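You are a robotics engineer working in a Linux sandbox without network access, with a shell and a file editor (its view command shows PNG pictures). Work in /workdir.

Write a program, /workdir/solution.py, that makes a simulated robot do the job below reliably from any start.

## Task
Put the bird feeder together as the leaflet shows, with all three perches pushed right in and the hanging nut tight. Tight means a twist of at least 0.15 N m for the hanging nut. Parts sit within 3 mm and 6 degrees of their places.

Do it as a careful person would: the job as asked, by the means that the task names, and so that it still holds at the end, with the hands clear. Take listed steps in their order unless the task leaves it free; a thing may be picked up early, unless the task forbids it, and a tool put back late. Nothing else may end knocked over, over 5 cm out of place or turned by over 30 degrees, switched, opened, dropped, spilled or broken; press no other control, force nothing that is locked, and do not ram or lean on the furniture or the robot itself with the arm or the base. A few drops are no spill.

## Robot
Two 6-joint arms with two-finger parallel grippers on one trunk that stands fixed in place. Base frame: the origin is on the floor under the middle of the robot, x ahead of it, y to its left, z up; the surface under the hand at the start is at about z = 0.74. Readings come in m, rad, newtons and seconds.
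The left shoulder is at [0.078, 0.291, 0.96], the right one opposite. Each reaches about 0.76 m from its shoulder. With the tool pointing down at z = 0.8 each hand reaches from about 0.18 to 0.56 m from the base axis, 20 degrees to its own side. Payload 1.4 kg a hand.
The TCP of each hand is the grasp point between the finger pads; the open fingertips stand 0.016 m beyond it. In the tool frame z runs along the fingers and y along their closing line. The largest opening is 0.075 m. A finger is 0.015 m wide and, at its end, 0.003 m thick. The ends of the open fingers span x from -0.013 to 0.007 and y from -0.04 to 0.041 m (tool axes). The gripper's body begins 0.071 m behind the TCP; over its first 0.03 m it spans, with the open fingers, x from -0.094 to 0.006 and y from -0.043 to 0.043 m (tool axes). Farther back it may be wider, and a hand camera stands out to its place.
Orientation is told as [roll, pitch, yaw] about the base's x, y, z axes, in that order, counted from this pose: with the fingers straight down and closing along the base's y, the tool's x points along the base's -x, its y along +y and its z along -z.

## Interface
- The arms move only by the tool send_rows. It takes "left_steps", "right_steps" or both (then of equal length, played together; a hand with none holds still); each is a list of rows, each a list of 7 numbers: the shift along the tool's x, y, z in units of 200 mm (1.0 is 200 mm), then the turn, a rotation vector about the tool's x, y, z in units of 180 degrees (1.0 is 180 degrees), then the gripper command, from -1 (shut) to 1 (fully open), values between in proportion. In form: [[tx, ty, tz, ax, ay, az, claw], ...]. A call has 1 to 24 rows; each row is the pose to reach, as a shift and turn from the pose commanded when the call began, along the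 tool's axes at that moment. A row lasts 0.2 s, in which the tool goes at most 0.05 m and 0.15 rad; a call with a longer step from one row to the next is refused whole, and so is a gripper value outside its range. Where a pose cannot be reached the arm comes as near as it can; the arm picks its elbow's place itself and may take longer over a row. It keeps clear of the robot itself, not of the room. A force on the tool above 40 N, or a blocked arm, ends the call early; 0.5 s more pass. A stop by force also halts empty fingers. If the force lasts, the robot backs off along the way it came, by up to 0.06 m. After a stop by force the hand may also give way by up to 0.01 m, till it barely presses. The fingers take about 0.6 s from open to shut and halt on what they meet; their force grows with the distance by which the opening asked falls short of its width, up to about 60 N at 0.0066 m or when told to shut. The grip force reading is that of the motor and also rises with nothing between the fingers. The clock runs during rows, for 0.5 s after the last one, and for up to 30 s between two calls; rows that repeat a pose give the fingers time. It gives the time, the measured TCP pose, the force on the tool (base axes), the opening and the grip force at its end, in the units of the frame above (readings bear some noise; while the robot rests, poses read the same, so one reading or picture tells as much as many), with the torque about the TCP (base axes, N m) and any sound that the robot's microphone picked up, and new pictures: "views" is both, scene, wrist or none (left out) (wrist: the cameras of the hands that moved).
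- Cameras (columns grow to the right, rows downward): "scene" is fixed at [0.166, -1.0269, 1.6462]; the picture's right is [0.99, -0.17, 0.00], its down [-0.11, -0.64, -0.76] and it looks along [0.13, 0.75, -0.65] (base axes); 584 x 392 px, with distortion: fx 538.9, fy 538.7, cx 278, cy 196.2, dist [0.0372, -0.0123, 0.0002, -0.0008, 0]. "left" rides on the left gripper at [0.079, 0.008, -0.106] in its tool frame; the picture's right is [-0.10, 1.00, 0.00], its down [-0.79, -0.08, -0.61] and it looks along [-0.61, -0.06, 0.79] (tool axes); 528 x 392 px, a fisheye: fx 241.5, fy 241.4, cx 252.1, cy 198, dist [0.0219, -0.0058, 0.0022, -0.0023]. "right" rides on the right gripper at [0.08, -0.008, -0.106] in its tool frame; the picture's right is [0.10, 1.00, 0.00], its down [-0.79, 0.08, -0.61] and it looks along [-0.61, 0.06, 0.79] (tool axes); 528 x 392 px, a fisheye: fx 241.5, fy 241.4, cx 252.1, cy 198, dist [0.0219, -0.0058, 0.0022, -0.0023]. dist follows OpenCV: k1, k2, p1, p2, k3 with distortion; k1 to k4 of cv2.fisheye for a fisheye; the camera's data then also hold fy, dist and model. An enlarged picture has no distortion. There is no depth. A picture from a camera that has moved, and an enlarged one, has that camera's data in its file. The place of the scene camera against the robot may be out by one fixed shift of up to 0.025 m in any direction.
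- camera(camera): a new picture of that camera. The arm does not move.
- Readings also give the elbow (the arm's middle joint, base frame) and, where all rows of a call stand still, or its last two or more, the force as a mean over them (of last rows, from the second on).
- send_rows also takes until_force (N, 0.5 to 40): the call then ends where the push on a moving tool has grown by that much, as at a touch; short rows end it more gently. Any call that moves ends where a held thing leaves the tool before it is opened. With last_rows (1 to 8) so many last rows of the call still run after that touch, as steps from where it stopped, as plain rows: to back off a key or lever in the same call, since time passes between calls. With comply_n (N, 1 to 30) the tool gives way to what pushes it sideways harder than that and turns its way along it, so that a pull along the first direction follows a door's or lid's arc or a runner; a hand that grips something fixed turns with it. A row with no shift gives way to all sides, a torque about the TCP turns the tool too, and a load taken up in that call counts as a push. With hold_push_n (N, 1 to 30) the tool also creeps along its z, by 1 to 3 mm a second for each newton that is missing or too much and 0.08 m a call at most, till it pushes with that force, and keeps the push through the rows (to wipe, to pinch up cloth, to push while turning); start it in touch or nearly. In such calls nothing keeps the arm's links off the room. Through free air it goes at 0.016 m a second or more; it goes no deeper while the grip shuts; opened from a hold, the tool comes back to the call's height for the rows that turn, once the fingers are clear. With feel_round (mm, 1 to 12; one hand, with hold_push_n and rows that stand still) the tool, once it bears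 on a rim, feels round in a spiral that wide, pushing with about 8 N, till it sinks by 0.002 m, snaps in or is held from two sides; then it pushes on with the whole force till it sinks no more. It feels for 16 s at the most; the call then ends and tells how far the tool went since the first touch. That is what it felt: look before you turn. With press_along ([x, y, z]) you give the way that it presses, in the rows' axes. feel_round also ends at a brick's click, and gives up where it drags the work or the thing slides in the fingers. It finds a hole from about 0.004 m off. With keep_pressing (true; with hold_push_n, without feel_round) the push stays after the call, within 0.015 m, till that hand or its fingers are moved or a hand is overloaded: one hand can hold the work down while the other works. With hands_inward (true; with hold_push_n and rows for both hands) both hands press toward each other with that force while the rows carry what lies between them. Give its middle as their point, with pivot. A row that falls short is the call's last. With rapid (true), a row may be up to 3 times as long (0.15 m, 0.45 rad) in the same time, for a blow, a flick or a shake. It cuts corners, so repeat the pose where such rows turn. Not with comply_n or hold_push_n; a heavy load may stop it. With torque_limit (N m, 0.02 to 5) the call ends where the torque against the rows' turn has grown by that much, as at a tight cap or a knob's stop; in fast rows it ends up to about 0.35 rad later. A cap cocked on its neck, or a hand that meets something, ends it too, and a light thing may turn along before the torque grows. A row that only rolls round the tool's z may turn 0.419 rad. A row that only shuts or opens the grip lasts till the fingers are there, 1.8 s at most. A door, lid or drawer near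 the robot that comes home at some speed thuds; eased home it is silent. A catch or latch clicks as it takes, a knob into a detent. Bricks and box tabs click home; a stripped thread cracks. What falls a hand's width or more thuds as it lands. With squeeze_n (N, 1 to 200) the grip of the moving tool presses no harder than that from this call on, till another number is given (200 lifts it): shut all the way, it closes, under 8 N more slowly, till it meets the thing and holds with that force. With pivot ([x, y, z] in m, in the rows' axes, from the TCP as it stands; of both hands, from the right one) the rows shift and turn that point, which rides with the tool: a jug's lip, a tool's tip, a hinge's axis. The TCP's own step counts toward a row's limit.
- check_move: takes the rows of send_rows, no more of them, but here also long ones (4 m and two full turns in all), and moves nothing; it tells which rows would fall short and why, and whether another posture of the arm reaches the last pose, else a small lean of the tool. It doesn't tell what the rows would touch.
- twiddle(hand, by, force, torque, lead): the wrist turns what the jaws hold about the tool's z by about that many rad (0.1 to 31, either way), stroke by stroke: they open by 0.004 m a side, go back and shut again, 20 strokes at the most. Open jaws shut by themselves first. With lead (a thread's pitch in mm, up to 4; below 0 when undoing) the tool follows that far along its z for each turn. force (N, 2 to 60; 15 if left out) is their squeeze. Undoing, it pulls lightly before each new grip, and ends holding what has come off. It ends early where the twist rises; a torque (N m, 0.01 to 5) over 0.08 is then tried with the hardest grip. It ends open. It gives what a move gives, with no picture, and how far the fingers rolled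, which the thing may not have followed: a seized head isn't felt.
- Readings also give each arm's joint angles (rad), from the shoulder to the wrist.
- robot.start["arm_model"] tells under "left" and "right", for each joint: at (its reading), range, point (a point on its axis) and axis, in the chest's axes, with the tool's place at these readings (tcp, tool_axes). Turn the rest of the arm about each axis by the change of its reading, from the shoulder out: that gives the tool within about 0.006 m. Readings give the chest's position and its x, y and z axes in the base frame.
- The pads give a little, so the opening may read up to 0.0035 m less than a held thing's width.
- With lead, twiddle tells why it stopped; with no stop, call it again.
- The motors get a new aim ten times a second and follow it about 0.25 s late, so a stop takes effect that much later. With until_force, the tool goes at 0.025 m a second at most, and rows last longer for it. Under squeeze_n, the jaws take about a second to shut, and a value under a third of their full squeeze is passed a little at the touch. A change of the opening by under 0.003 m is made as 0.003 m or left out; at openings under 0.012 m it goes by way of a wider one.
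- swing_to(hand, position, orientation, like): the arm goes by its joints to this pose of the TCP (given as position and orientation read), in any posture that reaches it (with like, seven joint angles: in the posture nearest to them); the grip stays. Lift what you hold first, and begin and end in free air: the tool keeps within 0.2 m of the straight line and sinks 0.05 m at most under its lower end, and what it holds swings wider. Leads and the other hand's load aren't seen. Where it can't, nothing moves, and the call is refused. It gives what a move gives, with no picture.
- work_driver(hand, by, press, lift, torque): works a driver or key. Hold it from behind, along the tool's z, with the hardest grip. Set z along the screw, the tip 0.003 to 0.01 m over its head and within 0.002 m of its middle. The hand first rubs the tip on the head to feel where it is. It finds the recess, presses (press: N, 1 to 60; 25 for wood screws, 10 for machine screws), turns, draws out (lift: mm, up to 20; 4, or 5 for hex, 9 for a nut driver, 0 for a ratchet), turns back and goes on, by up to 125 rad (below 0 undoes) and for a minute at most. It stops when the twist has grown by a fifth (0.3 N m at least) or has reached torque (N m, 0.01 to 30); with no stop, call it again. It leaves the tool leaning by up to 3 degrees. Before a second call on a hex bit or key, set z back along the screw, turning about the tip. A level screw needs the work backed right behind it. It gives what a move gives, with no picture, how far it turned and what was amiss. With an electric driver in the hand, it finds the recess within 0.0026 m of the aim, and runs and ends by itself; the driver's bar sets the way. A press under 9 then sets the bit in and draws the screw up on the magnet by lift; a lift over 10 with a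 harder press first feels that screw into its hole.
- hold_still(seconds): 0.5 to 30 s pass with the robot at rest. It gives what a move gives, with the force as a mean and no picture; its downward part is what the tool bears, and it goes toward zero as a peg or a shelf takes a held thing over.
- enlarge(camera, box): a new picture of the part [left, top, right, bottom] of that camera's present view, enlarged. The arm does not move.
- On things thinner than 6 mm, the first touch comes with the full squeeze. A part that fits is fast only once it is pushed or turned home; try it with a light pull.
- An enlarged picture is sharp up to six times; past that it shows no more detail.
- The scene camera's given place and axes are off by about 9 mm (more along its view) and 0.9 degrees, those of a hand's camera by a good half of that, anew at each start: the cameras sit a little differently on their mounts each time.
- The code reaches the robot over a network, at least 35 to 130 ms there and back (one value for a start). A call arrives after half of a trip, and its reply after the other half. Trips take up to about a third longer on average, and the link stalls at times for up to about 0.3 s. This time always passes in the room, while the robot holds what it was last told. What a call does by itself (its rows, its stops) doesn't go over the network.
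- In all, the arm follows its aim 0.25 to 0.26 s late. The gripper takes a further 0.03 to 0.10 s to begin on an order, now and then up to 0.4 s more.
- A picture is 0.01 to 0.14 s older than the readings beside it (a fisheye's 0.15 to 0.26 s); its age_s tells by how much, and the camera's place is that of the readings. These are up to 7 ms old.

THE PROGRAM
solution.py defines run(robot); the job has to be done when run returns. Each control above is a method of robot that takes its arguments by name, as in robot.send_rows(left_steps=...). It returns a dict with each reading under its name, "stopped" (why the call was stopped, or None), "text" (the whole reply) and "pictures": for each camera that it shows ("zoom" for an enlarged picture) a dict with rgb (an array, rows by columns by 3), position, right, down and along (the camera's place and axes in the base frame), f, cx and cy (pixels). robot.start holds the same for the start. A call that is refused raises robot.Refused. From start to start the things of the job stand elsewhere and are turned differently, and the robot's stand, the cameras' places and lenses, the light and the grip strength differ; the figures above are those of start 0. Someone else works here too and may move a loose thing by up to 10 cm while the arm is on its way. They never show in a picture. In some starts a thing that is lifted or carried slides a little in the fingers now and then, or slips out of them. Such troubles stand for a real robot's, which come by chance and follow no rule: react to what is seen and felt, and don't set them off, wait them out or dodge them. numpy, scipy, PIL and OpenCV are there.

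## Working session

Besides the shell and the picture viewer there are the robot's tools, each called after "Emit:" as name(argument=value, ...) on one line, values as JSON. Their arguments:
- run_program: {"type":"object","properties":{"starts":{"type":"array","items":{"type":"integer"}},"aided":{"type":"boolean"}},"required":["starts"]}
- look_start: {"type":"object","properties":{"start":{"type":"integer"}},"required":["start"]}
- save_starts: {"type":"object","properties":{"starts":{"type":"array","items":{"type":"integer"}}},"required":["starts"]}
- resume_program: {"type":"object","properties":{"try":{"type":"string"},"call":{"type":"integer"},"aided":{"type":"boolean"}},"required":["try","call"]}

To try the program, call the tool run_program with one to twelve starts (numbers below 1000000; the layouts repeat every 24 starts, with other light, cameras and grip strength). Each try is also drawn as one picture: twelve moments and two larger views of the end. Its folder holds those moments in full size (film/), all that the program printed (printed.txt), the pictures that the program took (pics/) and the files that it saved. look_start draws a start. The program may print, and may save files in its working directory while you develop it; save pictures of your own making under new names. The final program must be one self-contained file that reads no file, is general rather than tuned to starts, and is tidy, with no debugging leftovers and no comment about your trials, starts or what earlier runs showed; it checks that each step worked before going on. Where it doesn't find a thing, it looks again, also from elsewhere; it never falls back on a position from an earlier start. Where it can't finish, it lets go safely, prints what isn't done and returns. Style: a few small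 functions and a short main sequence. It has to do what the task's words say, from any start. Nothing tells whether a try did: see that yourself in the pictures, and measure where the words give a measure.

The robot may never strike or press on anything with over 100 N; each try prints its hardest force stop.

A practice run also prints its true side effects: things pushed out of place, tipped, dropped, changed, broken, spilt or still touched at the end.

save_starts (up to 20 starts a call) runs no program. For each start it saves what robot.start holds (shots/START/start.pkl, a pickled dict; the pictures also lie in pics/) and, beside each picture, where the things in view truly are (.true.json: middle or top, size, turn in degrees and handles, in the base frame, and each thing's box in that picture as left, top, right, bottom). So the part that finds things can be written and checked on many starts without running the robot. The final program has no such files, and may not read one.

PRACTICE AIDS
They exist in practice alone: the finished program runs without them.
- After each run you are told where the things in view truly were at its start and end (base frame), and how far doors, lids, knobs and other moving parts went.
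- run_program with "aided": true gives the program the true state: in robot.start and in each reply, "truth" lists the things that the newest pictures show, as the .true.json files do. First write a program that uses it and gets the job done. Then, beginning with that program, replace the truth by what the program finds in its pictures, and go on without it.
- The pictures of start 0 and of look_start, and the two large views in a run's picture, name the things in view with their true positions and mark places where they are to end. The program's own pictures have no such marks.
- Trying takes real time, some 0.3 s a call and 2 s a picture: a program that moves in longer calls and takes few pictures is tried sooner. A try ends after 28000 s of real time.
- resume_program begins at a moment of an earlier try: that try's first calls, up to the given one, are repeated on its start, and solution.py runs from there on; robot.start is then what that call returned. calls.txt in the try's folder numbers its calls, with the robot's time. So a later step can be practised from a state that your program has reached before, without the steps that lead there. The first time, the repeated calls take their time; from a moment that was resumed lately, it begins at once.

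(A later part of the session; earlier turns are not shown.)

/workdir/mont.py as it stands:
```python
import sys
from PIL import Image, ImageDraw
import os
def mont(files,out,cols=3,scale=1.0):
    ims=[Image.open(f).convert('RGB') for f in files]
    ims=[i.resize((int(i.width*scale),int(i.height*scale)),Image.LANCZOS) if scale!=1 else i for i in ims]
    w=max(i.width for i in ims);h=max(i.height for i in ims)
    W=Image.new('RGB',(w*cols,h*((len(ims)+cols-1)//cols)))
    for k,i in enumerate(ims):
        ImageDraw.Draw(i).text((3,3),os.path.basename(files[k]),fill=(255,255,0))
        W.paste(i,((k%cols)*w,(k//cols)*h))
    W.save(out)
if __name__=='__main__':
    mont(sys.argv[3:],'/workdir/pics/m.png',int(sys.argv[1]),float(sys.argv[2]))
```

View /workdir/pics/m.png

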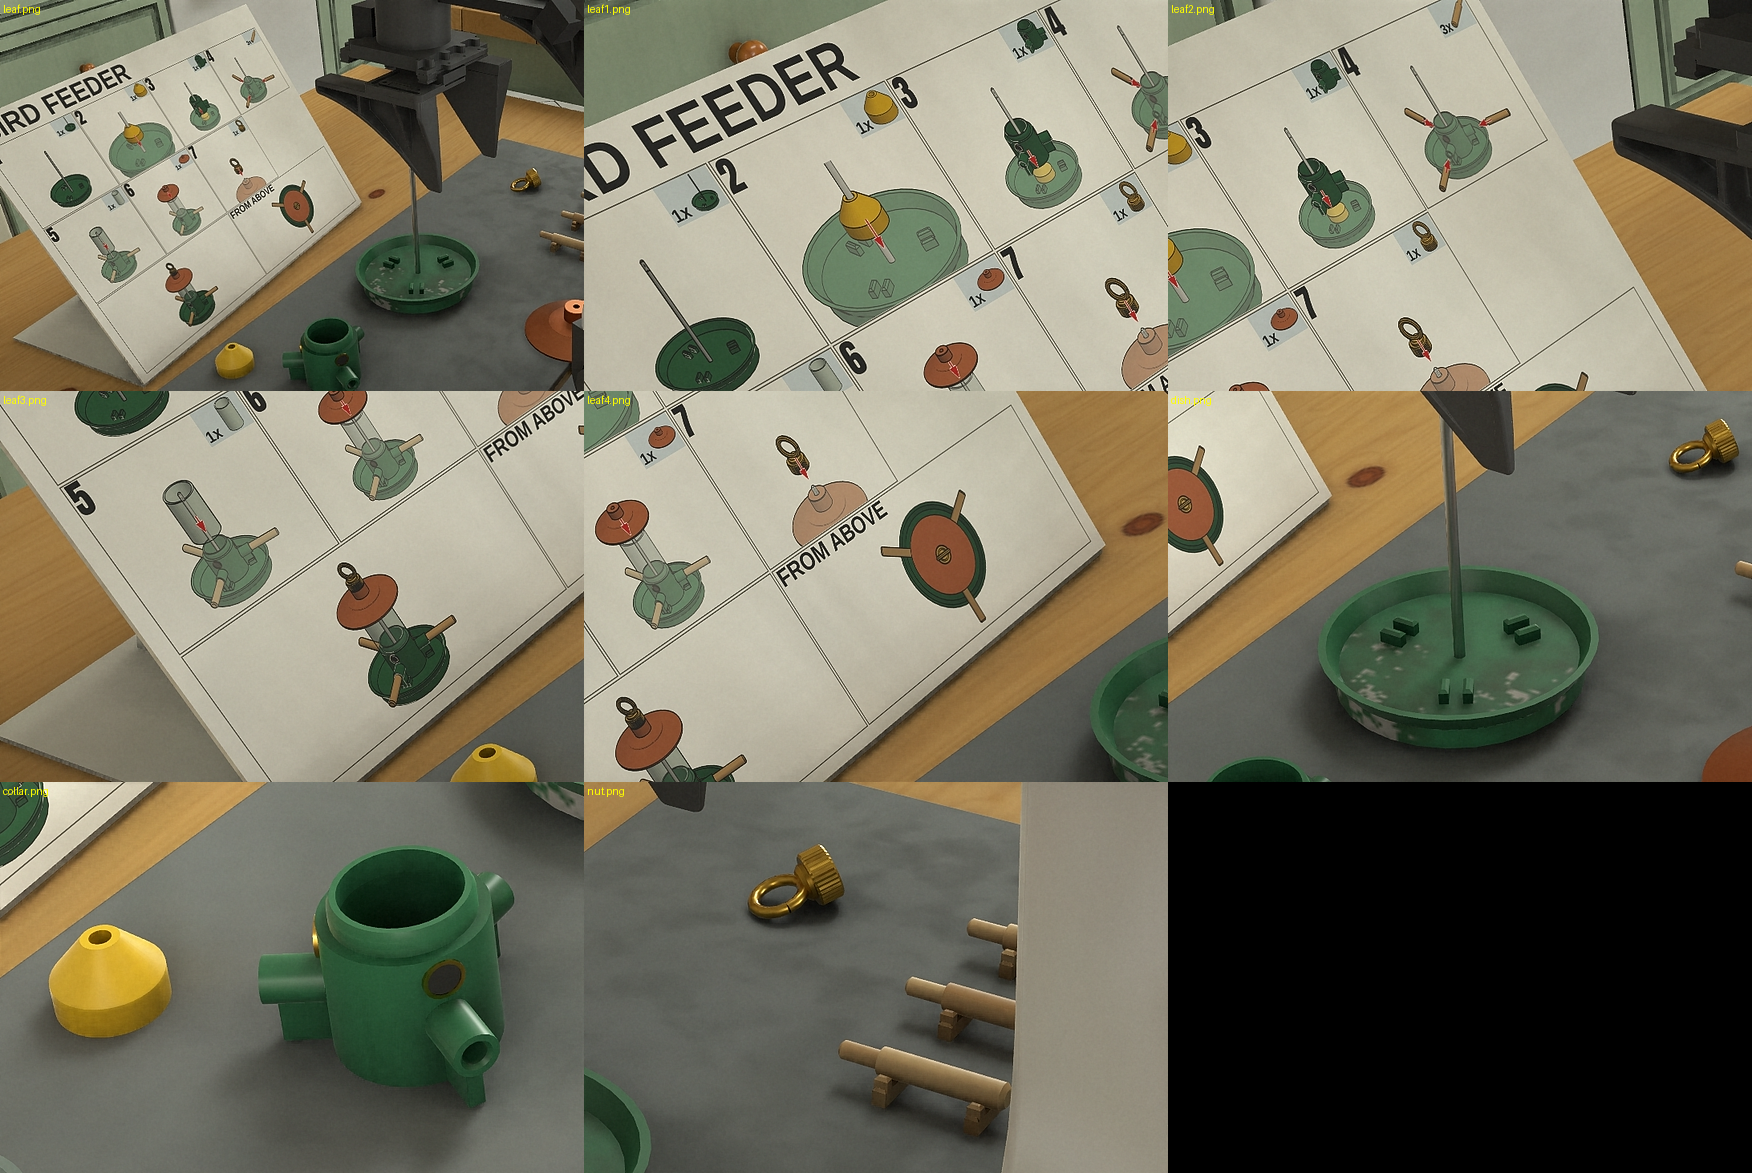

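View /workdir/runs/003_start1/film.png

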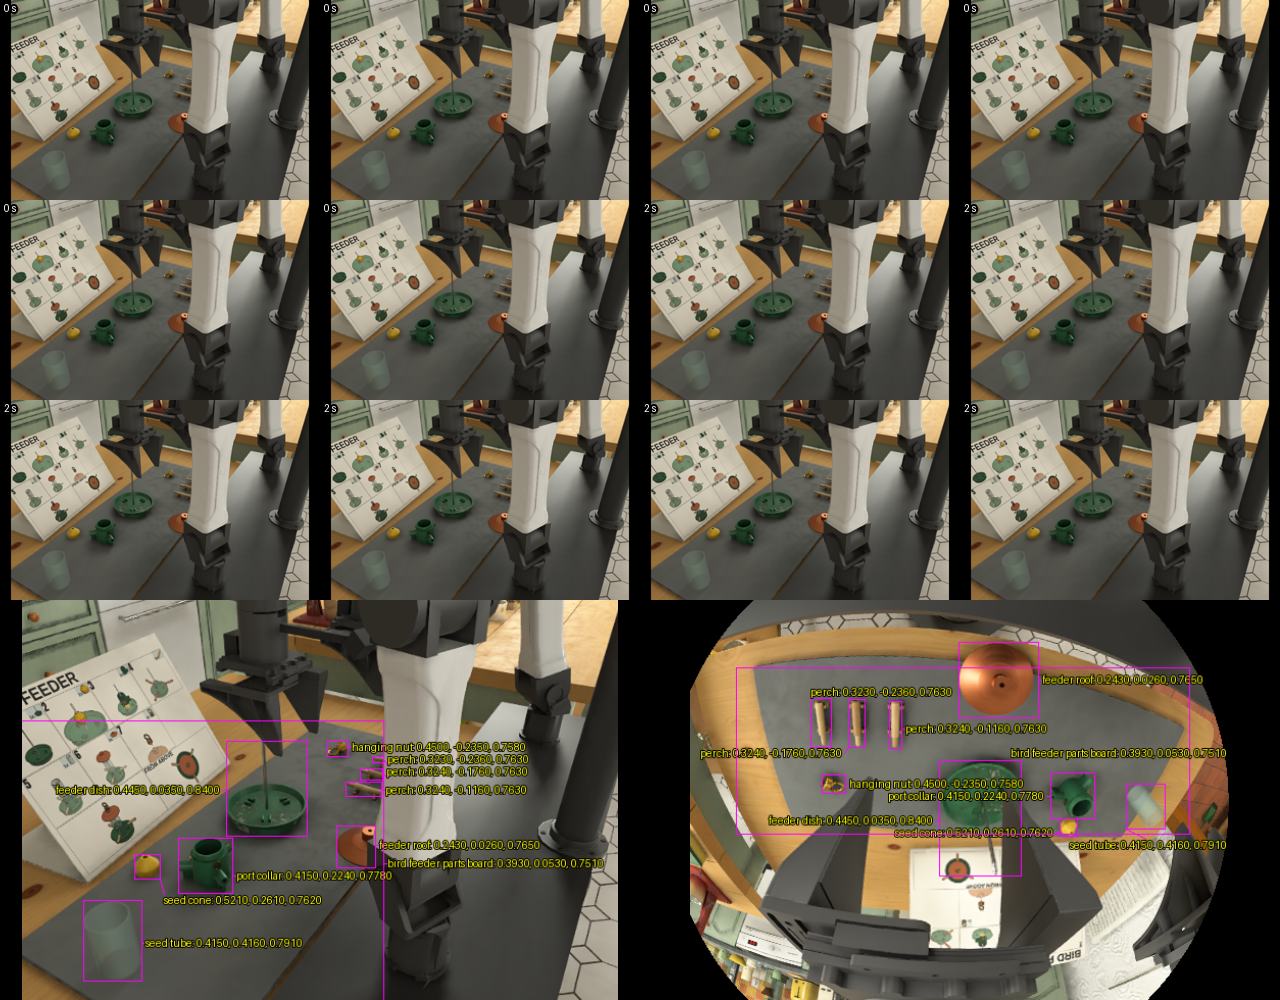

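```bash
cd /workdir; python3 mont.py 4 0.9 shots/{1,2,3,7,13,16}/pics/000_{left,right}.png; grep -h -o '"name": "[^"]*"' shots/*/pics/*.true.json | sort | uniq -c | sort -rn | head -40; grep -h -o '{"name": "[^"]*leaflet[^}]*}' shots/*/pics/*.true.json | head -3; cat shots/4/pics/*scene.true.json
```

```text
    216 "name": "perch"
     72 "name": "seed tube"
     72 "name": "seed cone"
     72 "name": "port collar"
     72 "name": "hanging nut"
     72 "name": "feeder roof"
     72 "name": "feeder dish"
     66 "name": "bird feeder parts board"
     24 "name": "bird feeder leaflet"
     15 "name": "coffee bean beaker"
      9 "name": "sponge"
{"name": "bird feeder leaflet", "centre": [0.698, 0.038, 0.873], "size": [0.42, 0.193, 0.265], "yaw": -95.0, "tilt": 0, "foot_top_z": [0.74, 1.005], "box": [42, 216, 255, 378]}
{"name": "bird feeder leaflet", "centre": [0.698, 0.038, 0.873], "size": [0.42, 0.193, 0.265], "yaw": -95.0, "tilt": 0, "foot_top_z": [0.74, 1.005], "box": [197, 242, 397, 394]}
{"name": "bird feeder leaflet", "centre": [0.698, 0.038, 0.873], "size": [0.42, 0.193, 0.265], "yaw": -95.0, "tilt": 0, "foot_top_z": [0.74, 1.005], "box": [332, -11, 560, 192]}
{"time_s": 0.0, "things": [{"name": "feeder dish", "centre": [0.375, -0.027, 0.84], "size": [0.146, 0.146, 0.182], "yaw": -86.0, "tilt": 0, "foot_top_z": [0.749, 0.931], "box": [260, 192, 296, 235]}, {"name": "seed cone", "centre": [0.451, 0.106, 0.762], "size": [0.038, 0.036, 0.027], "yaw": 5.0, "tilt": 0, "foot_top_z": [0.749, 0.776], "box": [276, 193, 282, 201]}, {"name": "port collar", "centre": [0.463, 0.255, 0.778], "size": [0.091, 0.079, 0.059], "yaw": 120.0, "tilt": 0, "foot_top_z": [0.749, 0.808], "box": [263, 172, 275, 184]}, {"name": "perch", "centre": [0.321, -0.165, 0.763], "size": [0.012, 0.012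, 0.074], "yaw": -90.0, "tilt": 90, "foot_top_z": [0.757, 0.769], "box": [271, 244, 290, 252]}, {"name": "perch", "centre": [0.321, -0.225, 0.763], "size": [0.012, 0.012, 0.074], "yaw": -90.0, "tilt": 90, "foot_top_z": [0.757, 0.769], "box": [278, 255, 297, 263]}, {"name": "perch", "centre": [0.321, -0.285, 0.763], "size": [0.012, 0.012, 0.074], "yaw": -90.0, "tilt": 90, "foot_top_z": [0.757, 0.769], "box": [286, 266, 304, 275]}, {"name": "seed tube", "centre": [0.225, 0.12, 0.791], "size": [0.055, 0.055, 0.085], "yaw": -85.0, "tilt": 0, "foot_top_z": [0.749, 0.834], "box": [222, 195, 229, 216]}, {"name": "feeder roof", "centre": [0.509, -0.179, 0.765], "size": [0.11, 0.11, 0.033], "yaw": -97.0, "tilt": 0, "foot_top_z": [0.749, 0.782], "box": [311, 227, 339, 248]}, {"name": "hanging nut", "centre": [0.391, -0.305, 0.758], "size": [0.031, 0.026, 0.043], "yaw": -34.0, "tilt": 110, "foot_top_z": [0.738, 0.778], "box": [310, 261, 318, 273]}, {"name": "bird feeder parts board", "centre": [0.39, 0.005, 0.751], "size": [0.84, 0.34, 0.022], "yaw": -90.0, "tilt": 0, "foot_top_z": [0.74, 0.761], "box": [205, 163, 368, 309]}, {"name": "bird feeder leaflet", "centre": [0.696, 0.06, 0.873], "size": [0.42, 0.193, 0.265], "yaw": -88.0, "tilt": 0, "foot_top_z": [0.74, 1.005], "box": [306, 112, 383, 227]}]}
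```

View /workdir/pics/m.png

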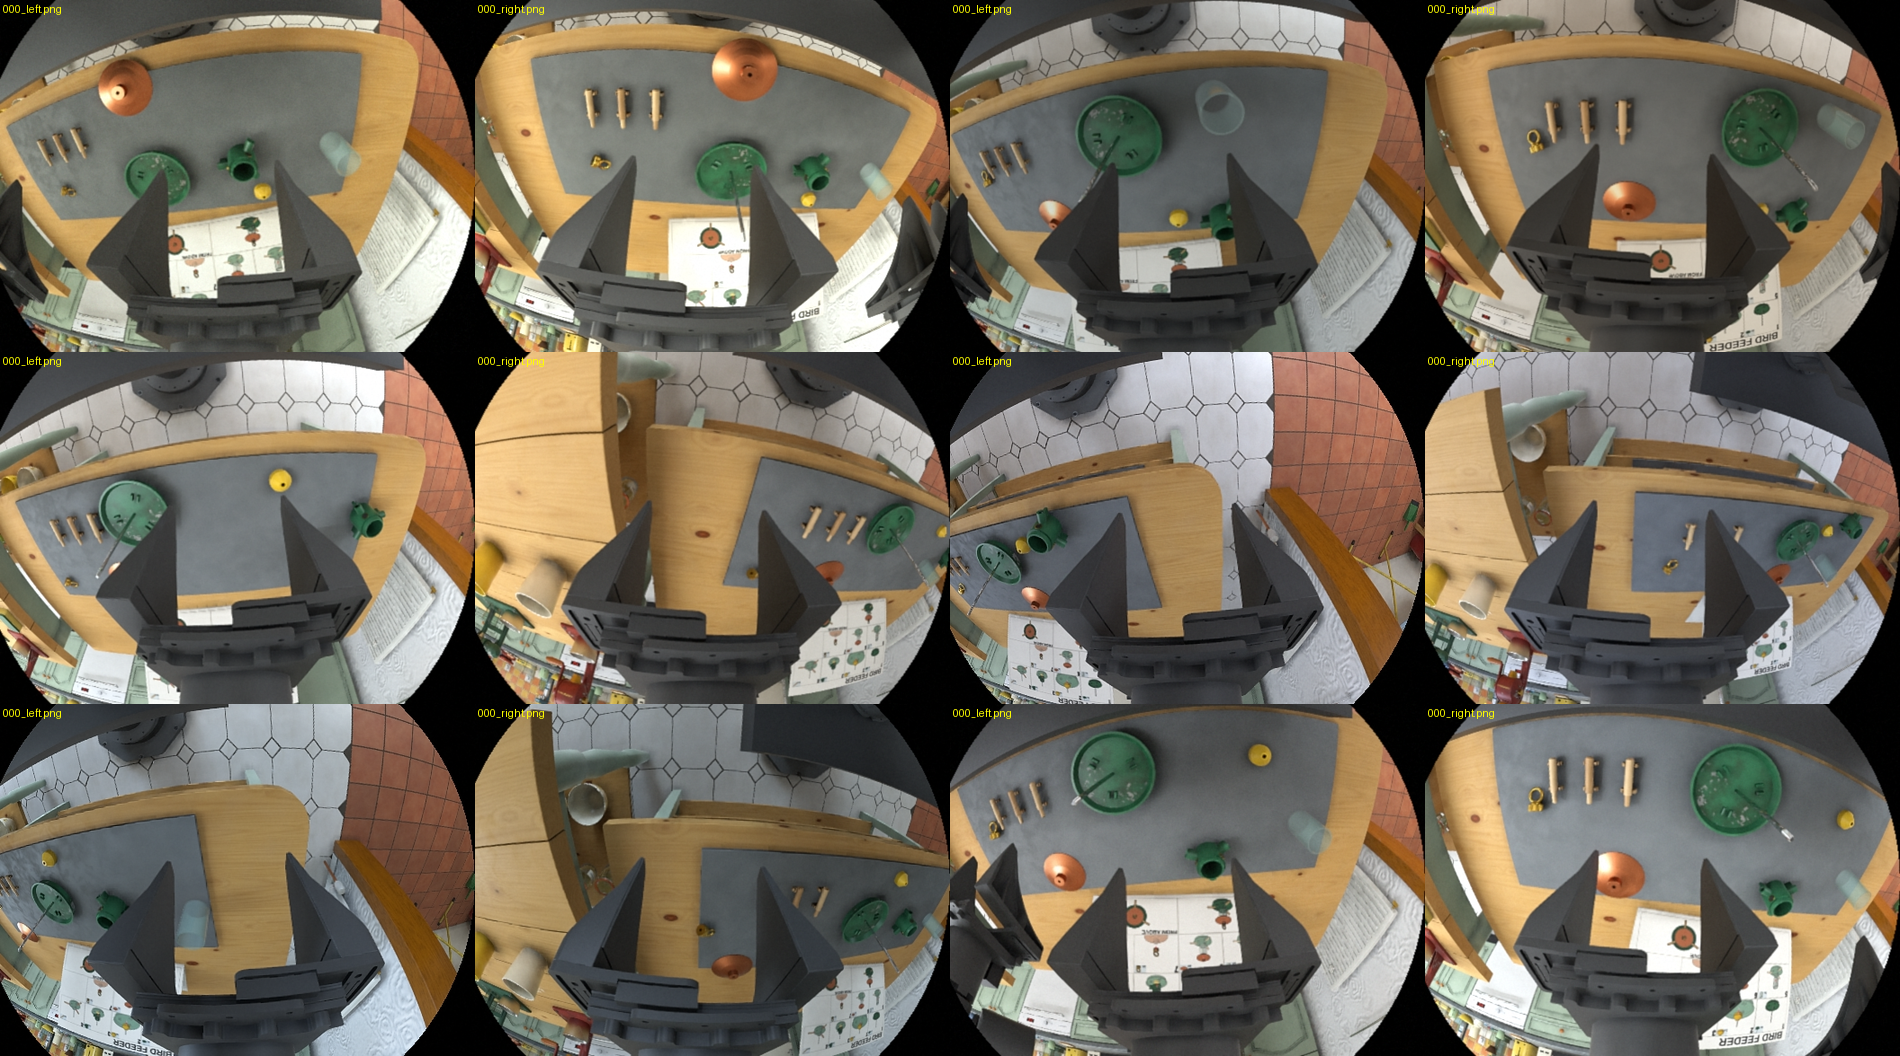

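```bash
mkdir -p /workdir/dev; cd /workdir; cat > dev/kin.py <<'E'
import numpy as np
from scipy.spatial.transform import Rotation as Rot
A=np.array
UP=A([0,0,1.])
DOWN_AXES=np.diag([-1.,1,-1])
def unit(v): return v/np.linalg.norm(v)
def rot(v): return Rot.from_rotvec(v).as_matrix()
def logrot(R): return Rot.from_matrix(R).as_rotvec()
def pose(R=np.eye(3),p=(0,0,0)):
    T=np.eye(4);T[:3,:3]=R;T[:3,3]=p;return T
inv=np.linalg.inv
def wrap(a): return (a+np.pi)%(2*np.pi)-np.pi
def tool(p,yaw=0,tilt=0,roll=0):
    "tilt>0: camera rises over the grasp point"
    return pose(rot(UP*yaw)@DOWN_AXES@rot(A([0,tilt,0]))@rot(A([roll,0,0])),p)
def read_pose(r,h): return pose(Rot.from_euler('xyz',r[h+'_orientation']).as_matrix()@DOWN_AXES,r[h+'_position'])
class Model:
    def __init__(s,start,h):
        m=start['arm_model'][h]; k=[0,1,3,4,5,6]
        C=A(start['chest axes']).T; c=A(start['chest position'])
        s.at=A(m['at'])[k]; s.lim=A(m['range'])[k]
        s.pt=A(m['point'])[k]@C.T+c; s.ax=A([unit(a) for a in A(m['axis'])[k]@C.T])
        s.T0=pose(Rot.from_matrix(C@A(m['tool_axes']).T).as_matrix(),C@A(m['tcp'])+c)
        # wrist centre
        t=np.linalg.lstsq(np.c_[s.ax[4],-s.ax[5]],s.pt[5]-s.pt[4],rcond=None)[0]
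        s.W=s.pt[4]+t[0]*s.ax[4]
        s.Wt=(inv(s.T0)@np.r_[s.W,1])[:3]
        s.n=s.ax[1]; s.r=np.cross(s.n,UP)
        s.P=[A([(p-s.pt[0])@s.r,p[2]]) for p in (s.pt[1],s.pt[2],s.pt[3],s.W)]
    def frames(s,q):
        T=np.eye(4);out=[]
        for a,p,d in zip(s.ax,s.pt,q-s.at):
            R=rot(a*d);T=T@pose(R,p-R@p);out.append(T)
        return out
    def fk(s,q): return s.frames(q)[-1]@s.T0
    def ik(s,T):
        W=T[:3,:3]@s.Wt+T[:3,3]; d=W-s.pt[0]
        turn=np.arctan2(d[:2]@s.n[:2],d[:2]@s.r[:2])
        R1=rot(UP*turn); R=R1.T@T[:3,:3]@s.T0[:3,:3].T
        a6=R@s.ax[5]; a5=np.cross(s.n,a6)
        if np.linalg.norm(a5)<1e-6: return None
        a5=unit(a5)*np.sign(np.cross(s.n,s.ax[5])@s.ax[4])
        def ang(ax,u,v):
            u=u-ax*(u@ax); v=v-ax*(v@ax); return np.arctan2(np.cross(u,v)@ax,u@v)
        pitch=ang(s.n,s.ax[4],a5); R4=rot(s.n*pitch)
        d5=ang(s.ax[4],s.ax[5],R4.T@a6); R6=(R4@rot(s.ax[4]*d5)).T@R
        d6=logrot(R6)@s.ax[5]
        S,E,J,W0=[complex(*p) for p in s.P]
        Jn=complex(np.hypot(*d[:2]),W[2])-(W0-J)*np.exp(-1j*pitch)
        a,b,c=abs(E-S),abs(J-E),abs(Jn-S)
        if c>=a+b or c<=abs(a-b): return None
        En=S+(Jn-S)/c*a*np.exp(1j*np.arccos((a*a+c*c-b*b)/(2*a*c)))
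        d2=-np.angle((En-S)/(E-S)); d3=-np.angle((Jn-En)/(J-E))-d2
        q=s.at+A([turn*s.ax[0][2],d2,d3,pitch-d2-d3,d5,d6])
        mid=s.lim.mean(1)
        return mid+wrap(q-mid)
    def margin(s,T):
        q=s.ik(T)
        if q is None: return -1
        return min((q-s.lim[:,0]).min(),(s.lim[:,1]-q).min())
E
cat > /tmp/t.py <<'E'
import sys,pickle; sys.path.insert(0,'/workdir/dev')
from kin import *
np.set_printoptions(precision=4,suppress=True,linewidth=200)
for st in range(24):
  s=pickle.load(open(f'/workdir/shots/{st}/start.pkl','rb'))
  for h in ['left','right']:
    m=Model(s,h); q=A(s[h+'_joint angles'])[[0,1,3,4,5,6]]
    T=read_pose(s,h)
    if st<3: print(h,m.fk(q)[:3,3]-T[:3,3],m.ik(T)-q,m.Wt,m.pt[0])
    q2=q+A([.3,-.2,.3,-.5,.6,1.]); assert np.abs(m.ik(m.fk(q2))-q2).max()<0.01,(m.ik(m.fk(q2))-q2)
  print(st,s['left_position'],s['left_orientation'],s['right_position'],s['right_orientation'],s['chest position'], [round(s['pictures'][c]['f']) for c in ['left','right','scene']])
m=Model(s,'left')
for z in [0.76,0.8,0.95,1.0]:
  for yaw,tilt in [(0,0),(0,-.3),(0,-.6),(0,.3),(1.57,0),(1.57,.3),(1.57,.6),(1.57,1.1)]:
    ok=[r for r in np.arange(.05,.8,.01) if m.margin(tool([.06+r,.3,z],yaw,tilt))>0.05]
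    print(z,yaw,tilt,(round(min(ok),2),round(max(ok),2)) if ok else None,end=' | ')
  print()
print(tool([0,0,0],0,.5))
E
python3 /tmp/t.py
```

```text
left [-0.0003  0.0003  0.    ] [ 0.0002  0.0004 -0.0006 -0.0011  0.0001  0.0018] [-0.044  -0.     -0.1663] [0.0601 0.3    0.919 ]
right [-0.0001  0.0002 -0.0003] [-0.0008 -0.0006 -0.0004  0.0007 -0.0001  0.0005] [-0.044  -0.0001 -0.1662] [ 0.0603 -0.3     0.919 ]
0 [0.2959, 0.1538, 0.9967] [-0.005, 0.005, 0.002] [0.3074, -0.1276, 0.9722] [0.009, 0.002, 0.003] [0.0002, -0.0, 0.9599] [242, 242, 539]
left [-0.0006  0.0003  0.0002] [-0.0006  0.      0.0002 -0.0028 -0.0009  0.001 ] [-0.044   0.     -0.1663] [0.0598 0.3001 0.9193]
right [-0.      0.0001  0.    ] [ 0.001  -0.0001 -0.      0.      0.002  -0.0006] [-0.044   0.     -0.1663] [ 0.06   -0.2999  0.9193]
1 [0.2743, 0.1929, 1.0272] [0.003, -0.009, -0.002] [0.266, -0.0645, 1.0154] [-0.007, -0.006, 0.004] [-0.0001, 0.0001, 0.9602] [242, 242, 539]
left [-0.0002  0.0002 -0.0001] [-0.0002 -0.0002 -0.0001 -0.0009 -0.0007 -0.0006] [-0.044  -0.     -0.1662] [0.0598 0.3001 0.9192]
right [ 0.0001 -0.0001  0.    ] [-0.0004  0.0015 -0.0014  0.0017 -0.0014  0.    ] [-0.044  -0.     -0.1664] [ 0.06   -0.2999  0.9192]
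2 [0.2941, 0.1564, 0.9731] [-0.016, -0.004, -0.003] [0.3129, -0.12, 0.9724] [-0.002, -0.008, 0.005] [-0.0001, 0.0001, 0.9601] [242, 242, 539]
3 [0.2865, 0.1713, 0.9922] [-0.012, -0.005, -0.003] [0.2801, -0.4385, 0.9691] [-0.014, 0.0, -0.005] [0.0001, 0.0, 0.9601] [242, 242, 539]
4 [0.2645, 0.0643, 0.9728] [-0.01, 0.002, -0.003] [0.3449, -0.1947, 0.9719] [-0.007, -0.007, 0.003] [-0.0001, -0.0001, 0.9601] [242, 242, 539]
5 [0.2916, 0.1624, 1.0295] [-0.005, 0.004, 0.0] [0.3122, -0.1158, 0.9721] [0.011, 0.0, 0.002] [0.0001, 0.0, 0.96] [242, 242, 433]
6 [0.3204, 0.0985, 0.9734] [0.002, -0.012, -0.006] [0.3412, -0.1993, 0.972] [0.011, -0.004, 0.0] [0.0, 0.0, 0.9599] [242, 242, 520]
7 [0.2858, 0.4253, 0.9697] [0.009, 0.005, 0.003] [0.2329, -0.496, 1.0323] [-0.017, 0.0, -0.001] [0.0002, -0.0, 0.96] [242, 242, 539]
8 [0.2611, 0.0815, 1.0185] [-0.005, -0.005, -0.003] [0.2973, -0.1442, 0.971] [-0.002, 0.017, 0.012] [0.0001, -0.0, 0.9599] [242, 242, 502]
9 [0.3082, 0.1238, 0.9723] [-0.007, 0.003, -0.005] [0.2509, -0.1048, 1.0196] [0.012, 0.002, 0.004] [0.0, -0.0001, 0.9599] [242, 242, 539]
10 [0.2877, 0.4214, 0.9698] [0.007, 0.005, 0.007] [0.2934, -0.1596, 1.0015] [0.009, -0.002, 0.002] [-0.0, -0.0001, 0.96] [242, 242, 459]
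11 [0.3447, 0.2591, 0.9701] [-0.006, 0.025, -0.001] [0.262, -0.0707, 0.9716] [0.01, 0.003, 0.005] [-0.0001, 0.0001, 0.9601] [242, 242, 418]
12 [0.2738, 0.0243, 0.9731] [-0.005, -0.012, -0.005] [0.3404, -0.2926, 0.9723] [0.011, -0.005, 0.002] [-0.0001, 0.0, 0.9601] [242, 242, 539]
13 [0.28, 0.4333, 0.9712] [0.004, 0.005, 0.003] [0.2407, -0.4872, 0.9704] [-0.012, 0.004, -0.002] [-0.0002, -0.0001, 0.9601] [242, 242, 521]
14 [0.345, 0.1939, 0.9724] [-0.005, -0.007, 0.0] [0.2788, -0.443, 0.9694] [-0.01, 0.009, -0.003] [-0.0001, -0.0001, 0.9598] [242, 242, 539]
15 [0.3142, 0.2376, 0.9719] [-0.009, -0.004, -0.002] [0.2667, -0.0495, 0.9937] [0.005, 0.007, 0.007] [-0.0, -0.0002, 0.9601] [242, 242, 519]
16 [0.2902, 0.1661, 1.0284] [-0.003, -0.007, -0.002] [0.2711, -0.0426, 0.972] [0.0, -0.01, 0.005] [-0.0, -0.0, 0.9602] [242, 242, 539]
17 [0.3115, 0.1179, 0.9729] [-0.012, -0.002, -0.004] [0.3135, -0.1157, 0.9725] [0.016, -0.005, 0.002] [0.0001, 0.0001, 0.9599] [242, 242, 491]
18 [0.3453, 0.1918, 0.9716] [-0.007, -0.005, 0.0] [0.3076, -0.128, 0.9711] [0.012, -0.004, 0.005] [-0.0002, -0.0, 0.96] [242, 242, 539]
19 [0.3174, 0.0996, 0.9731] [-0.012, 0.0, -0.005] [0.3452, -0.1933, 0.9717] [-0.005, -0.002, 0.0] [-0.0001, 0.0, 0.9599] [242, 242, 539]
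20 [0.3104, 0.2452, 0.9711] [0.004, -0.002, 0.0] [0.3207, -0.092, 0.9722] [0.009, 0.0, 0.005] [-0.0, -0.0001, 0.9601] [242, 242, 539]
21 [0.3034, 0.1409, 0.972] [-0.002, -0.005, -0.005] [0.2763, -0.4419, 0.9687] [-0.012, 0.005, -0.003] [0.0, 0.0001, 0.96] [242, 242, 539]
22 [0.2697, 0.0529, 0.9734] [-0.007, -0.014, -0.003] [0.3263, -0.22, 0.9721] [0.009, 0.002, 0.002] [-0.0, -0.0, 0.9599] [242, 242, 539]
23 [0.2681, 0.0497, 0.9737] [-0.016, -0.002, -0.005] [0.2276, -0.5028, 0.9703] [-0.014, 0.004, -0.007] [0.0001, -0.0002, 0.9601] [242, 242, 539]
0.76 0 0 (np.float64(0.07), np.float64(0.49)) | 0.76 0 -0.3 (np.float64(0.14), np.float64(0.56)) | 0.76 0 -0.6 (np.float64(0.22), np.float64(0.63)) | 0.76 0 0.3 (np.float64(0.05), np.float64(0.41)) | 0.76 1.57 0 (np.float64(0.1), np.float64(0.53)) | 0.76 1.57 0.3 (np.float64(0.05), np.float64(0.52)) | 0.76 1.57 0.6 (np.float64(0.05), np.float64(0.5)) | 0.76 1.57 1.1 (np.float64(0.05), np.float64(0.43)) | 
0.8 0 0 (np.float64(0.05), np.float64(0.48)) | 0.8 0 -0.3 (np.float64(0.11), np.float64(0.55)) | 0.8 0 -0.6 (np.float64(0.2), np.float64(0.63)) | 0.8 0 0.3 (np.float64(0.05), np.float64(0.4)) | 0.8 1.57 0 (np.float64(0.07), np.float64(0.52)) | 0.8 1.57 0.3 (np.float64(0.05), np.float64(0.52)) | 0.8 1.57 0.6 (np.float64(0.05), np.float64(0.5)) | 0.8 1.57 1.1 (np.float64(0.05), np.float64(0.42)) | 
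0.95 0 0 (np.float64(0.05), np.float64(0.4)) | 0.95 0 -0.3 (np.float64(0.05), np.float64(0.5)) | 0.95 0 -0.6 (np.float64(0.06), np.float64(0.58)) | 0.95 0 0.3 (np.float64(0.06), np.float64(0.26)) | 0.95 1.57 0 (np.float64(0.08), np.float64(0.44)) | 0.95 1.57 0.3 (np.float64(0.08), np.float64(0.44)) | 0.95 1.57 0.6 (np.float64(0.09), np.float64(0.42)) | 0.95 1.57 1.1 None | 
1.0 0 0 (np.float64(0.12), np.float64(0.33)) | 1.0 0 -0.3 (np.float64(0.08), np.float64(0.47)) | 1.0 0 -0.6 (np.float64(0.06), np.float64(0.56)) | 1.0 0 0.3 None | 1.0 1.57 0 (np.float64(0.16), np.float64(0.37)) | 1.0 1.57 0.3 (np.float64(0.18), np.float64(0.36)) | 1.0 1.57 0.6 (np.float64(0.25), np.float64(0.31)) | 1.0 1.57 1.1 None | 
[[-0.8776  0.     -0.4794  0.    ]
 [ 0.      1.      0.      0.    ]
 [ 0.4794  0.     -0.8776  0.    ]
 [ 0.      0.      0.      1.    ]]
```

```bash
cd /workdir; cat > dev/mot.py <<'E'
from kin import *
import time,pickle,os
from PIL import Image
np.set_printoptions(precision=4,suppress=True,linewidth=200)
K6=[0,1,3,4,5,6]
class Bot:
    def __init__(s,robot,start=None):
        s.robot=robot; s.r=dict(robot.start); s.claw={'left':1.,'right':1.}
        st=robot.start if 'arm_model' in robot.start else pickle.load(open('/workdir/shots/0/start.pkl','rb'))
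        s.m={h:Model(st,h) for h in s.claw}; s.log=[]
    def T(s,h): return read_pose(s.r,h)
    def q(s,h): return A(s.r[h+'_joint angles'])[K6]
    def rows(s,h,Ts,base=None,**k):
        B=inv(s.T(h) if base is None else base)
        out=[]
        for T in Ts:
            D=B@T; out.append([*(D[:3,3]/.2),*(logrot(D[:3,:3])/np.pi),s.claw[h]])
        r=s.robot.send_rows(**{h+'_steps':[[float(x) for x in o] for o in out]},**k); s.r.update(r); return r
    def line(s,h,G,step=.035,**k):
        T=s.T(h); w=logrot(G[:3,:3]@T[:3,:3].T); d=G[:3,3]-T[:3,3]
        n=int(max(np.linalg.norm(d)/step,np.linalg.norm(w)/.13))+1
        return s.rows(h,[pose(rot(w*t)@T[:3,:3],T[:3,3]+d*t) for t in np.arange(1,n+1)/n],**k)
    def err(s,h,G):
        T=s.T(h); return np.r_[(T[:3,3]-G[:3,3])*1000,np.degrees(logrot(T[:3,:3]@G[:3,:3].T))].round(1)
    def go(s,h,G,n=2,v=True):
        for i in range(n):
            r=s.line(h,G)
            if v: print('go',h,i,s.err(h,G),'F',r[h+'_force'],r['stopped'],r['time'])
    def grip(s,h,c,**k):
        s.claw[h]=c; return s.rows(h,[s.T(h)]*2,**k)
    def cam(s,h,name):
        p=s.robot.camera(camera=h)['pictures'][h]; s.save(p,name); return p
    def save(s,p,name):
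        Image.fromarray(p['rgb']).save(name+'.png'); pickle.dump((p,{k:v for k,v in s.r.items() if k!='pictures'}),open(name+'.pkl','wb'))
    def zoom(s,h,P,size,name):
        c=s.robot.camera(camera=h)['pictures'][h]
        u=project(c,A([P]))[0]; w=size*c['f']/np.linalg.norm(A(P)-c['position'])/2
        box=[int(max(0,u[0]-w*1.33)),int(max(0,u[1]-w)),int(min(c['rgb'].shape[1],u[0]+w*1.33)),int(min(392,u[1]+w))]
        r=s.robot.enlarge(camera=h,box=box); p=r['pictures']['zoom']; s.save(p,name); print(name,box,r['text'],{k:v for k,v in p.items() if k!='rgb'}); return p
def project(c,P):
    X=(P-c['position'])@A([c['right'],c['down'],c['along']]).T
    if c.get('model')=='fisheye':
        r=np.hypot(X[:,0],X[:,1])+1e-12; th=np.arctan2(r,X[:,2]); k=c['dist']
        d=th*(1+k[0]*th**2+k[1]*th**4+k[2]*th**6+k[3]*th**8); x=X[:,:2]*(d/r)[:,None]
    else: x=X[:,:2]/X[:,2:]
    return x*[c['f'],c.get('fy',c['f'])]+[c['cx'],c['cy']]
E
cat > solution.py <<'E'
import sys; sys.path.insert(0,'/workdir/dev')
from mot import *
def run(robot):
    t0=time.time()
    b=Bot(robot); print(os.getcwd(), robot.start['truth'] if 0 else '')
    L,R='left','right'
    b.zoom('scene',b.T(L)[:3,3]+[0,0,.08],.3,'g0')
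    b.go(L,tool([.33,.3,.9],-1.57),3)
    b.zoom('scene',b.T(L)[:3,3]+[0,0,.08],.3,'g1')
    b.go(L,tool([.33,.3,.9],1.0),3)
    b.zoom('scene',b.T(L)[:3,3]+[0,0,.08],.3,'g2')
    b.go(L,tool([.33,.3,.9],0.0),3)
    print('t',time.time()-t0)
    # small steps
    for ax in range(3):
        T0=b.T(L)
        for sgn in (1,-1):
            for i in range(8):
                T=b.T(L); G=T.copy(); G[ax,3]+=sgn*.001
                r=b.rows(L,[G]); print(ax,sgn,b.err(L,T0),r['left_force'],b.q(L))
    print('t',time.time()-t0)
    print(r['text'])
    b.go(L,tool([.415,.224,.85],0.0,-.1))
    b.cam(L,'c0')
    b.zoom(L,[.415,.224,.78],.12,'c1')
    b.zoom(L,b.T(L)[:3,3],.1,'c2')
    b.zoom(L,[.415,.416,.79],.12,'c3')
    b.zoom(L,[.445,.035,.84],.25,'c4')
    print('t',time.time()-t0)
E
```

```text
(no output)
```

Emit:
run_program(starts=[1])

```text
start 1: the program ran to its end; ended at 58 s after 74 calls; force stops 0; side effects: none; picture: runs/004_start1/film.png
truly, at the start (base frame, m): feeder dish middle [0.445, 0.035, 0.84], turned 92.0 degrees; seed cone middle [0.521, 0.261, 0.762], turned 98.0 degrees; port collar middle [0.415, 0.224, 0.778], turned -116.0 degrees; perch middle [0.324, -0.116, 0.763], turned -90.0 degrees; perch middle [0.324, -0.176, 0.763], turned -90.0 degrees; perch middle [0.323, -0.236, 0.763], turned -90.0 degrees; seed tube middle [0.415, 0.416, 0.791], turned 126.0 degrees; feeder roof middle [0.243, 0.026, 0.765], turned -159.0 degrees; hanging nut middle [0.45, -0.235, 0.758], turned 139.0 degrees; bird feeder parts board middle [0.393, 0.053, 0.751], turned -90.0 degrees
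truly, at the end (base frame, m): feeder dish middle [0.445, 0.035, 0.84], turned 92.0 degrees; seed cone middle [0.521, 0.261, 0.762], turned 98.0 degrees; port collar middle [0.415, 0.224, 0.778], turned -116.0 degrees; perch middle [0.324, -0.116, 0.763], turned -90.0 degrees; perch middle [0.324, -0.176, 0.763], turned -90.0 degrees; perch middle [0.323, -0.236, 0.763], turned -90.0 degrees; seed tube middle [0.415, 0.416, 0.791], turned 126.0 degrees; feeder roof middle [0.243, 0.026, 0.765], turned -159.0 degrees; hanging nut middle [0.45, -0.235, 0.758], turned 139.0 degrees; bird feeder parts board middle [0.393, 0.053, 0.751], turned -90.0 degrees; bird feeder leaflet middle [0.703, 0.128, 0.873], turned -84.0 degrees
  1.89   1.044  1.571 -0.016]
2 -1 [ 0.4 -1.4  3.6 -0.  -0.   0.5] [1.2, -0.2, 1.3] [-0.005  0.222  1.892  1.04   1.571 -0.016]
2 -1 [ 0.5 -1.5  3.5 -0.  -0.1  0.5] [0.5, -0.5, 0.1] [-0.005  0.222  1.892  1.04   1.571 -0.016]
2 -1 [ 0.1 -1.1  2.1 -0.  -0.   0.5] [1.2, -0.1, -0.2] [-0.005  0.222  1.895  1.035  1.571 -0.016]
t 33.874123096466064
time: 54.2
left_position: [0.3318, 0.3025, 0.9014]
left_orientation: [0.0, 0.012, -0.01]
left_force: [1.2, -0.1, -0.2]
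left_wrist_torque: [-0.03, 0.03, -0.01]
left_finger_gap: 0.075
left_gripper_force: 0.1
left_joint angles: [-0.005, 0.222, 0.0, 1.895, 1.035, 1.571, -0.016]
left_elbow: [0.1381, 0.3001, 1.2178]
right_position: [0.2661, -0.0645, 1.0155]
right_orientation: [-0.005, -0.005, 0.002]
right_force: [-0.5, -0.6, 0.3]
right_wrist_torque: [-0.01, -0.01, 0.02]
right_finger_gap: 0.075
right_gripper_force: 0.1
right_joint angles: [0.759, 0.288, 0.0, 1.353, 1.501, 1.58, 0.757]
right_elbow: [0.1291, -0.2351, 1.213]
left joints allow a turn about the tool's z of: [2.094, -2.094]
chest position: [-0.0001, 0.0001, 0.9602]
chest axes: [[1.0, 0.0, 0.0], [0.0, 1.0, 0.0], [0.0, 0.0, 1.0]]
go left 0 [-2.6 -0.5  3.2 -0.5  0.1  0.1] F [-1.1, 0.4, -0.1] None 55.6
go left 1 [-0.4 -0.7 -0.3  0.3 -0.1 -0.1] F [-2.2, 0.5, 0.3] None 56.4
c1 [149, 58, 352, 211] 2.17 times; it has an f, cx and cy of its own {'position': array([0.3243, 0.2313, 0.9464]), 'right': array([0.0988, 0.995 , 0.0141]), 'down': array([ 0.7208, -0.0813,  0.6884]), 'along': array([ 0.6861, -0.058 , -0.7252]), 'f': 524.1, 'cx': 268.5, 'cy': 431.3, 'age_s': 0.187}
c2 [130, 105, 372, 287] 1.90 times; it has an f, cx and cy of its own {'position': array([0.3244, 0.2313, 0.9464]), 'right': array([0.0988, 0.995 , 0.0141]), 'down': array([ 0.7207, -0.0813,  0.6885]), 'along': array([ 0.6862, -0.058 , -0.7251]), 'f': 459.5, 'cx': 266.6, 'cy': 268.7, 'age_s': 0.182}
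c3 [383, 79, 528, 192] 1.03 times; it has an f, cx and cy of its own {'position': array([0.3244, 0.2313, 0.9464]), 'right': array([0.0988, 0.995 , 0.0141]), 'down': array([ 0.7207, -0.0813,  0.6885]), 'along': array([ 0.6862, -0.058 , -0.7251]), 'f': 249.4, 'cx': -7.0, 'cy': 534.7, 'age_s': 0.2}
c4 [0, 111, 209, 349] 0.79 times; it has an f, cx and cy of its own {'position': array([0.3244, 0.2313, 0.9464]), 'right': array([0.0988, 0.995 , 0.0141]), 'down': array([ 0.7206, -0.0814,  0.6886]), 'along': array([ 0.6862, -0.058 , -0.725 ]), 'f': 191.0, 'cx': 409.5, 'cy': 118.2, 'age_s': 0.188}
t 41.514769315719604
```

```bash
cd /workdir/runs/004_start1; cut -c1-130 printed.txt | head -66; python3 ../../mont.py 3 1 g0.png g1.png g2.png c0.png c1.png c2.png c3.png c4.png
```

```text
/workdir/runs/004_start1 
g0 [108, 0, 440, 181] 1.76 times; it has an f, cx and cy of its own {'position': array([-0.0495,  0.7095,  1.3236]), 'right': arra
go left 0 [ 1.  -0.3  4.5  0.  -0.5  0.2] F [0.5, -0.2, 1.0] None 3.5
go left 1 [-0.9  0.2 -0.4  0.2 -0.1  0.1] F [0.1, -0.1, 1.1] None 4.3
go left 2 [-0.8  0.  -1.8  0.1  0.1 -0.1] F [-0.6, 0.2, 0.0] None 5.2
g1 [24, 55, 352, 301] 1.59 times; it has an f, cx and cy of its own {'position': array([-0.0495,  0.7095,  1.3236]), 'right': arra
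go left 0 [ 1.5 -1.  -3.4 -0.2  0.9 -1. ] F [2.3, 0.3, -0.5] None 10.1
go left 1 [-0.4  0.6  0.2 -0.  -0.   0.1] F [1.7, 0.7, 0.3] None 10.9
go left 2 [-0.6  0.5  0.1 -0.1  0.1  0.1] F [0.8, 0.5, -0.2] None 11.7
g2 [24, 54, 352, 300] 1.59 times; it has an f, cx and cy of its own {'position': array([-0.0495,  0.7095,  1.3236]), 'right': arra
go left 0 [-3.   1.1  0.8  0.1 -0.7  1.4] F [-1.4, 0.9, 0.1] None 14.2
go left 1 [ 1.5 -1.9 -0.5  0.1 -0.1 -0.3] F [-1.8, 0.0, -0.6] None 15.0
go left 2 [ 1.3  0.2  0.3  0.   0.  -0.6] F [-1.0, -0.1, 0.0] None 15.8
t 11.91165828704834
0 1 [ 1.3 -0.1  0.9  0.   0.   0. ] [-1.0, -0.7, -1.0] [ 0.002  0.215  1.904  1.023  1.571 -0.009]
0 1 [ 1.8 -0.3  0.8  0.   0.  -0.1] [-1.9, -0.8, -0.2] [ 0.002  0.216  1.902  1.023  1.571 -0.009]
0 1 [ 2.  -0.5  1.   0.   0.  -0.1] [-1.5, -1.0, -0.4] [ 0.002  0.216  1.902  1.023  1.571 -0.009]
0 1 [ 3.8 -0.1  0.7  0.   0.   0. ] [-1.6, 0.0, 0.0] [ 0.002  0.223  1.894  1.025  1.571 -0.01 ]
0 1 [ 4.3  0.1  0.4  0.   0.1 -0.1] [-2.7, -0.6, -0.7] [ 0.002  0.227  1.89   1.026  1.571 -0.01 ]
0 1 [ 5.1 -0.1 -0.4  0.   0.2 -0.1] [-1.3, 0.0, 0.2] [ 0.002  0.232  1.888  1.025  1.571 -0.01 ]
0 1 [ 6.9  0.   0.7  0.   0.  -0.1] [-1.1, -0.6, -0.9] [ 0.002  0.236  1.88   1.028  1.571 -0.01 ]
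0 1 [ 7.5  0.1 -0.2  0.   0.2 -0.1] [-1.5, 0.5, 0.1] [ 0.002  0.241  1.876  1.026  1.571 -0.01 ]
0 -1 [ 7.4  0.   0.1  0.   0.2 -0.1] [-0.2, -0.3, 1.0] [ 0.002  0.241  1.876  1.028  1.571 -0.01 ]
0 -1 [ 7.5  0.1  0.1  0.   0.1 -0.1] [0.2, 0.2, -0.1] [ 0.002  0.241  1.876  1.028  1.571 -0.01 ]
0 -1 [ 7.   0.3 -0.1  0.   0.2 -0.1] [0.8, -0.4, 0.7] [ 0.002  0.239  1.878  1.028  1.571 -0.01 ]
0 -1 [ 5.5  0.2 -0.6  0.   0.4 -0.1] [2.2, -0.1, -0.3] [ 0.     0.239  1.881  1.028  1.571 -0.01 ]
0 -1 [ 5.2  0.2 -0.4  0.   0.4 -0.1] [1.6, -0.3, -0.2] [ 0.     0.237  1.883  1.028  1.571 -0.01 ]
0 -1 [ 3.2  0.1 -1.1  0.   0.7 -0.1] [1.1, -0.1, -0.2] [ 0.002  0.236  1.89   1.028  1.571 -0.01 ]
0 -1 [ 2.9 -0.3 -1.1  0.   0.6 -0.1] [3.4, 0.8, 1.2] [ 0.002  0.232  1.892  1.028  1.571 -0.01 ]
0 -1 [ 1.8  0.1 -1.4  0.   0.8 -0.1] [0.6, -1.4, 0.2] [ 0.002  0.23   1.895  1.028  1.571 -0.01 ]
1 1 [-0.8  0.3  0.5 -0.  -0.1 -0. ] [1.5, -0.6, 0.2] [ 0.     0.227  1.899  1.028  1.571 -0.012]
1 1 [-0.6  1.4  0.5 -0.  -0.1 -0. ] [2.0, 0.5, 0.6] [-0.003  0.227  1.899  1.028  1.571 -0.016]
1 1 [-0.8  2.7  0.4 -0.  -0.1 -0. ] [0.3, -0.9, -0.1] [-0.007  0.229  1.899  1.028  1.571 -0.019]
1 1 [-1.2  4.2  0.3  0.   0.   0. ] [-0.3, -0.3, -0.9] [-0.012  0.227  1.899  1.03   1.571 -0.024]
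1 1 [-0.7  4.8  0.3 -0.  -0.1 -0. ] [1.0, -0.7, -0.9] [-0.014  0.227  1.899  1.028  1.571 -0.026]
1 1 [-0.6  5.3  0.1 -0.  -0.1 -0. ] [1.5, 0.1, -0.2] [-0.016  0.229  1.899  1.028  1.571 -0.028]
1 1 [-1.1  6.4  0.1  0.  -0.   0.1] [1.1, -0.4, -0.1] [-0.019  0.227  1.901  1.028  1.571 -0.03 ]
1 1 [-1.2  8.9  0.1  0.  -0.   0.1] [1.4, 0.3, 0.2] [-0.026  0.227  1.899  1.028  1.571 -0.037]
1 -1 [-1.2  8.5  0.2  0.  -0.   0.1] [0.7, -0.1, -0.3] [-0.026  0.227  1.901  1.028  1.571 -0.037]
1 -1 [-1.4  7.5  0.5 -0.  -0.1 -0.1] [1.7, 0.0, 0.6] [-0.023  0.225  1.901  1.028  1.571 -0.037]
1 -1 [-1.5  7.1  0.5 -0.  -0.1 -0.1] [0.5, -0.3, -0.6] [-0.021  0.225  1.901  1.028  1.571 -0.035]
1 -1 [-1.4  6.2  0.7 -0.  -0.  -0.2] [1.6, 0.8, -0.9] [-0.019  0.225  1.901  1.028  1.571 -0.033]
1 -1 [-1.4  5.5  0.5 -0.  -0.1 -0.2] [2.4, 0.2, -0.7] [-0.016  0.225  1.901  1.028  1.571 -0.031]
1 -1 [-1.1  5.4  0.3 -0.  -0.1 -0.2] [1.5, 0.3, -0.2] [-0.016  0.225  1.901  1.026  1.571 -0.031]
1 -1 [-1.3  4.7  0.5 -0.  -0.1 -0.2] [0.7, 1.1, -0.2] [-0.014  0.225  1.901  1.028  1.571 -0.03 ]
1 -1 [-1.4  3.3  0.4 -0.  -0.1 -0.3] [0.4, 0.8, 0.7] [-0.009  0.225  1.901  1.028  1.571 -0.024]
2 1 [-0.2 -0.1  0.1  0.   0.1  0.1] [-0.2, 0.4, -0.4] [-0.009  0.225  1.901  1.028  1.571 -0.024]
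2 1 [-0.4 -0.1  0.2  0.   0.1  0.1] [1.1, 1.6, -0.3] [-0.009  0.225  1.901  1.03   1.571 -0.024]
2 1 [-0.6 -0.2  0.4  0.   0.2  0.1] [0.2, -0.1, -1.0] [-0.009  0.225  1.901  1.031  1.571 -0.024]
2 1 [-1.1  0.1  0.8  0.   0.3  0. ] [-0.4, 0.0, -0.9] [-0.009  0.225  1.899  1.035  1.571 -0.026]
2 1 [-0.6 -0.4  2.1  0.   0.3  0.1] [0.5, 0.7, -0.8] [-0.009  0.225  1.894  1.04   1.571 -0.024]
2 1 [-0.5 -0.4  2.2  0.   0.3  0.1] [-0.4, -0.2, -1.1] [-0.009  0.225  1.894  1.04   1.571 -0.024]
2 1 [-1.4 -0.3  2.8  0.   0.5  0.3] [-0.7, -0.3, -0.2] [-0.009  0.225  1.892  1.045  1.571 -0.021]
2 1 [-1.8 -1.   4.   0.   0.5  0.3] [0.6, 0.3, -1.0] [-0.007  0.222  1.89   1.051  1.571 -0.019]
2 -1 [-1.9 -1.   4.1  0.   0.5  0.3] [0.8, 0.2, -1.2] [-0.007  0.222  1.89   1.052  1.571 -0.019]
2 -1 [-1.5 -1.5  4.2  0.   0.5  0.3] [0.4, 1.1, -0.6] [-0.005  0.222  1.89   1.049  1.571 -0.016]
2 -1 [-1.4 -1.4  4.1  0.   0.4  0.4] [0.6, 0.0, -0.6] [-0.005  0.222  1.89   1.049  1.571 -0.016]
2 -1 [-1.1 -1.4  4.   0.   0.4  0.4] [0.2, -0.3, -0.6] [-0.005  0.222  1.89   1.047  1.571 -0.016]
2 -1 [-0.5 -1.7  3.7  0.   0.2  0.3] [1.7, 0.0, 0.9] [-0.005  0.222  1.89   1.044  1.571 -0.016]
2 -1 [ 0.4 -1.4  3.6 -0.  -0.   0.5] [1.2, -0.2, 1.3] [-0.005  0.222  1.892  1.04   1.571 -0.016]
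2 -1 [ 0.5 -1.5  3.5 -0.  -0.1  0.5] [0.5, -0.5, 0.1] [-0.005  0.222  1.892  1.04   1.571 -0.016]
2 -1 [ 0.1 -1.1  2.1 -0.  -0.   0.5] [1.2, -0.1, -0.2] [-0.005  0.222  1.895  1.035  1.571 -0.016]
t 33.874123096466064
time: 54.2
left_position: [0.3318, 0.3025, 0.9014]
left_orientation: [0.0, 0.012, -0.01]
```

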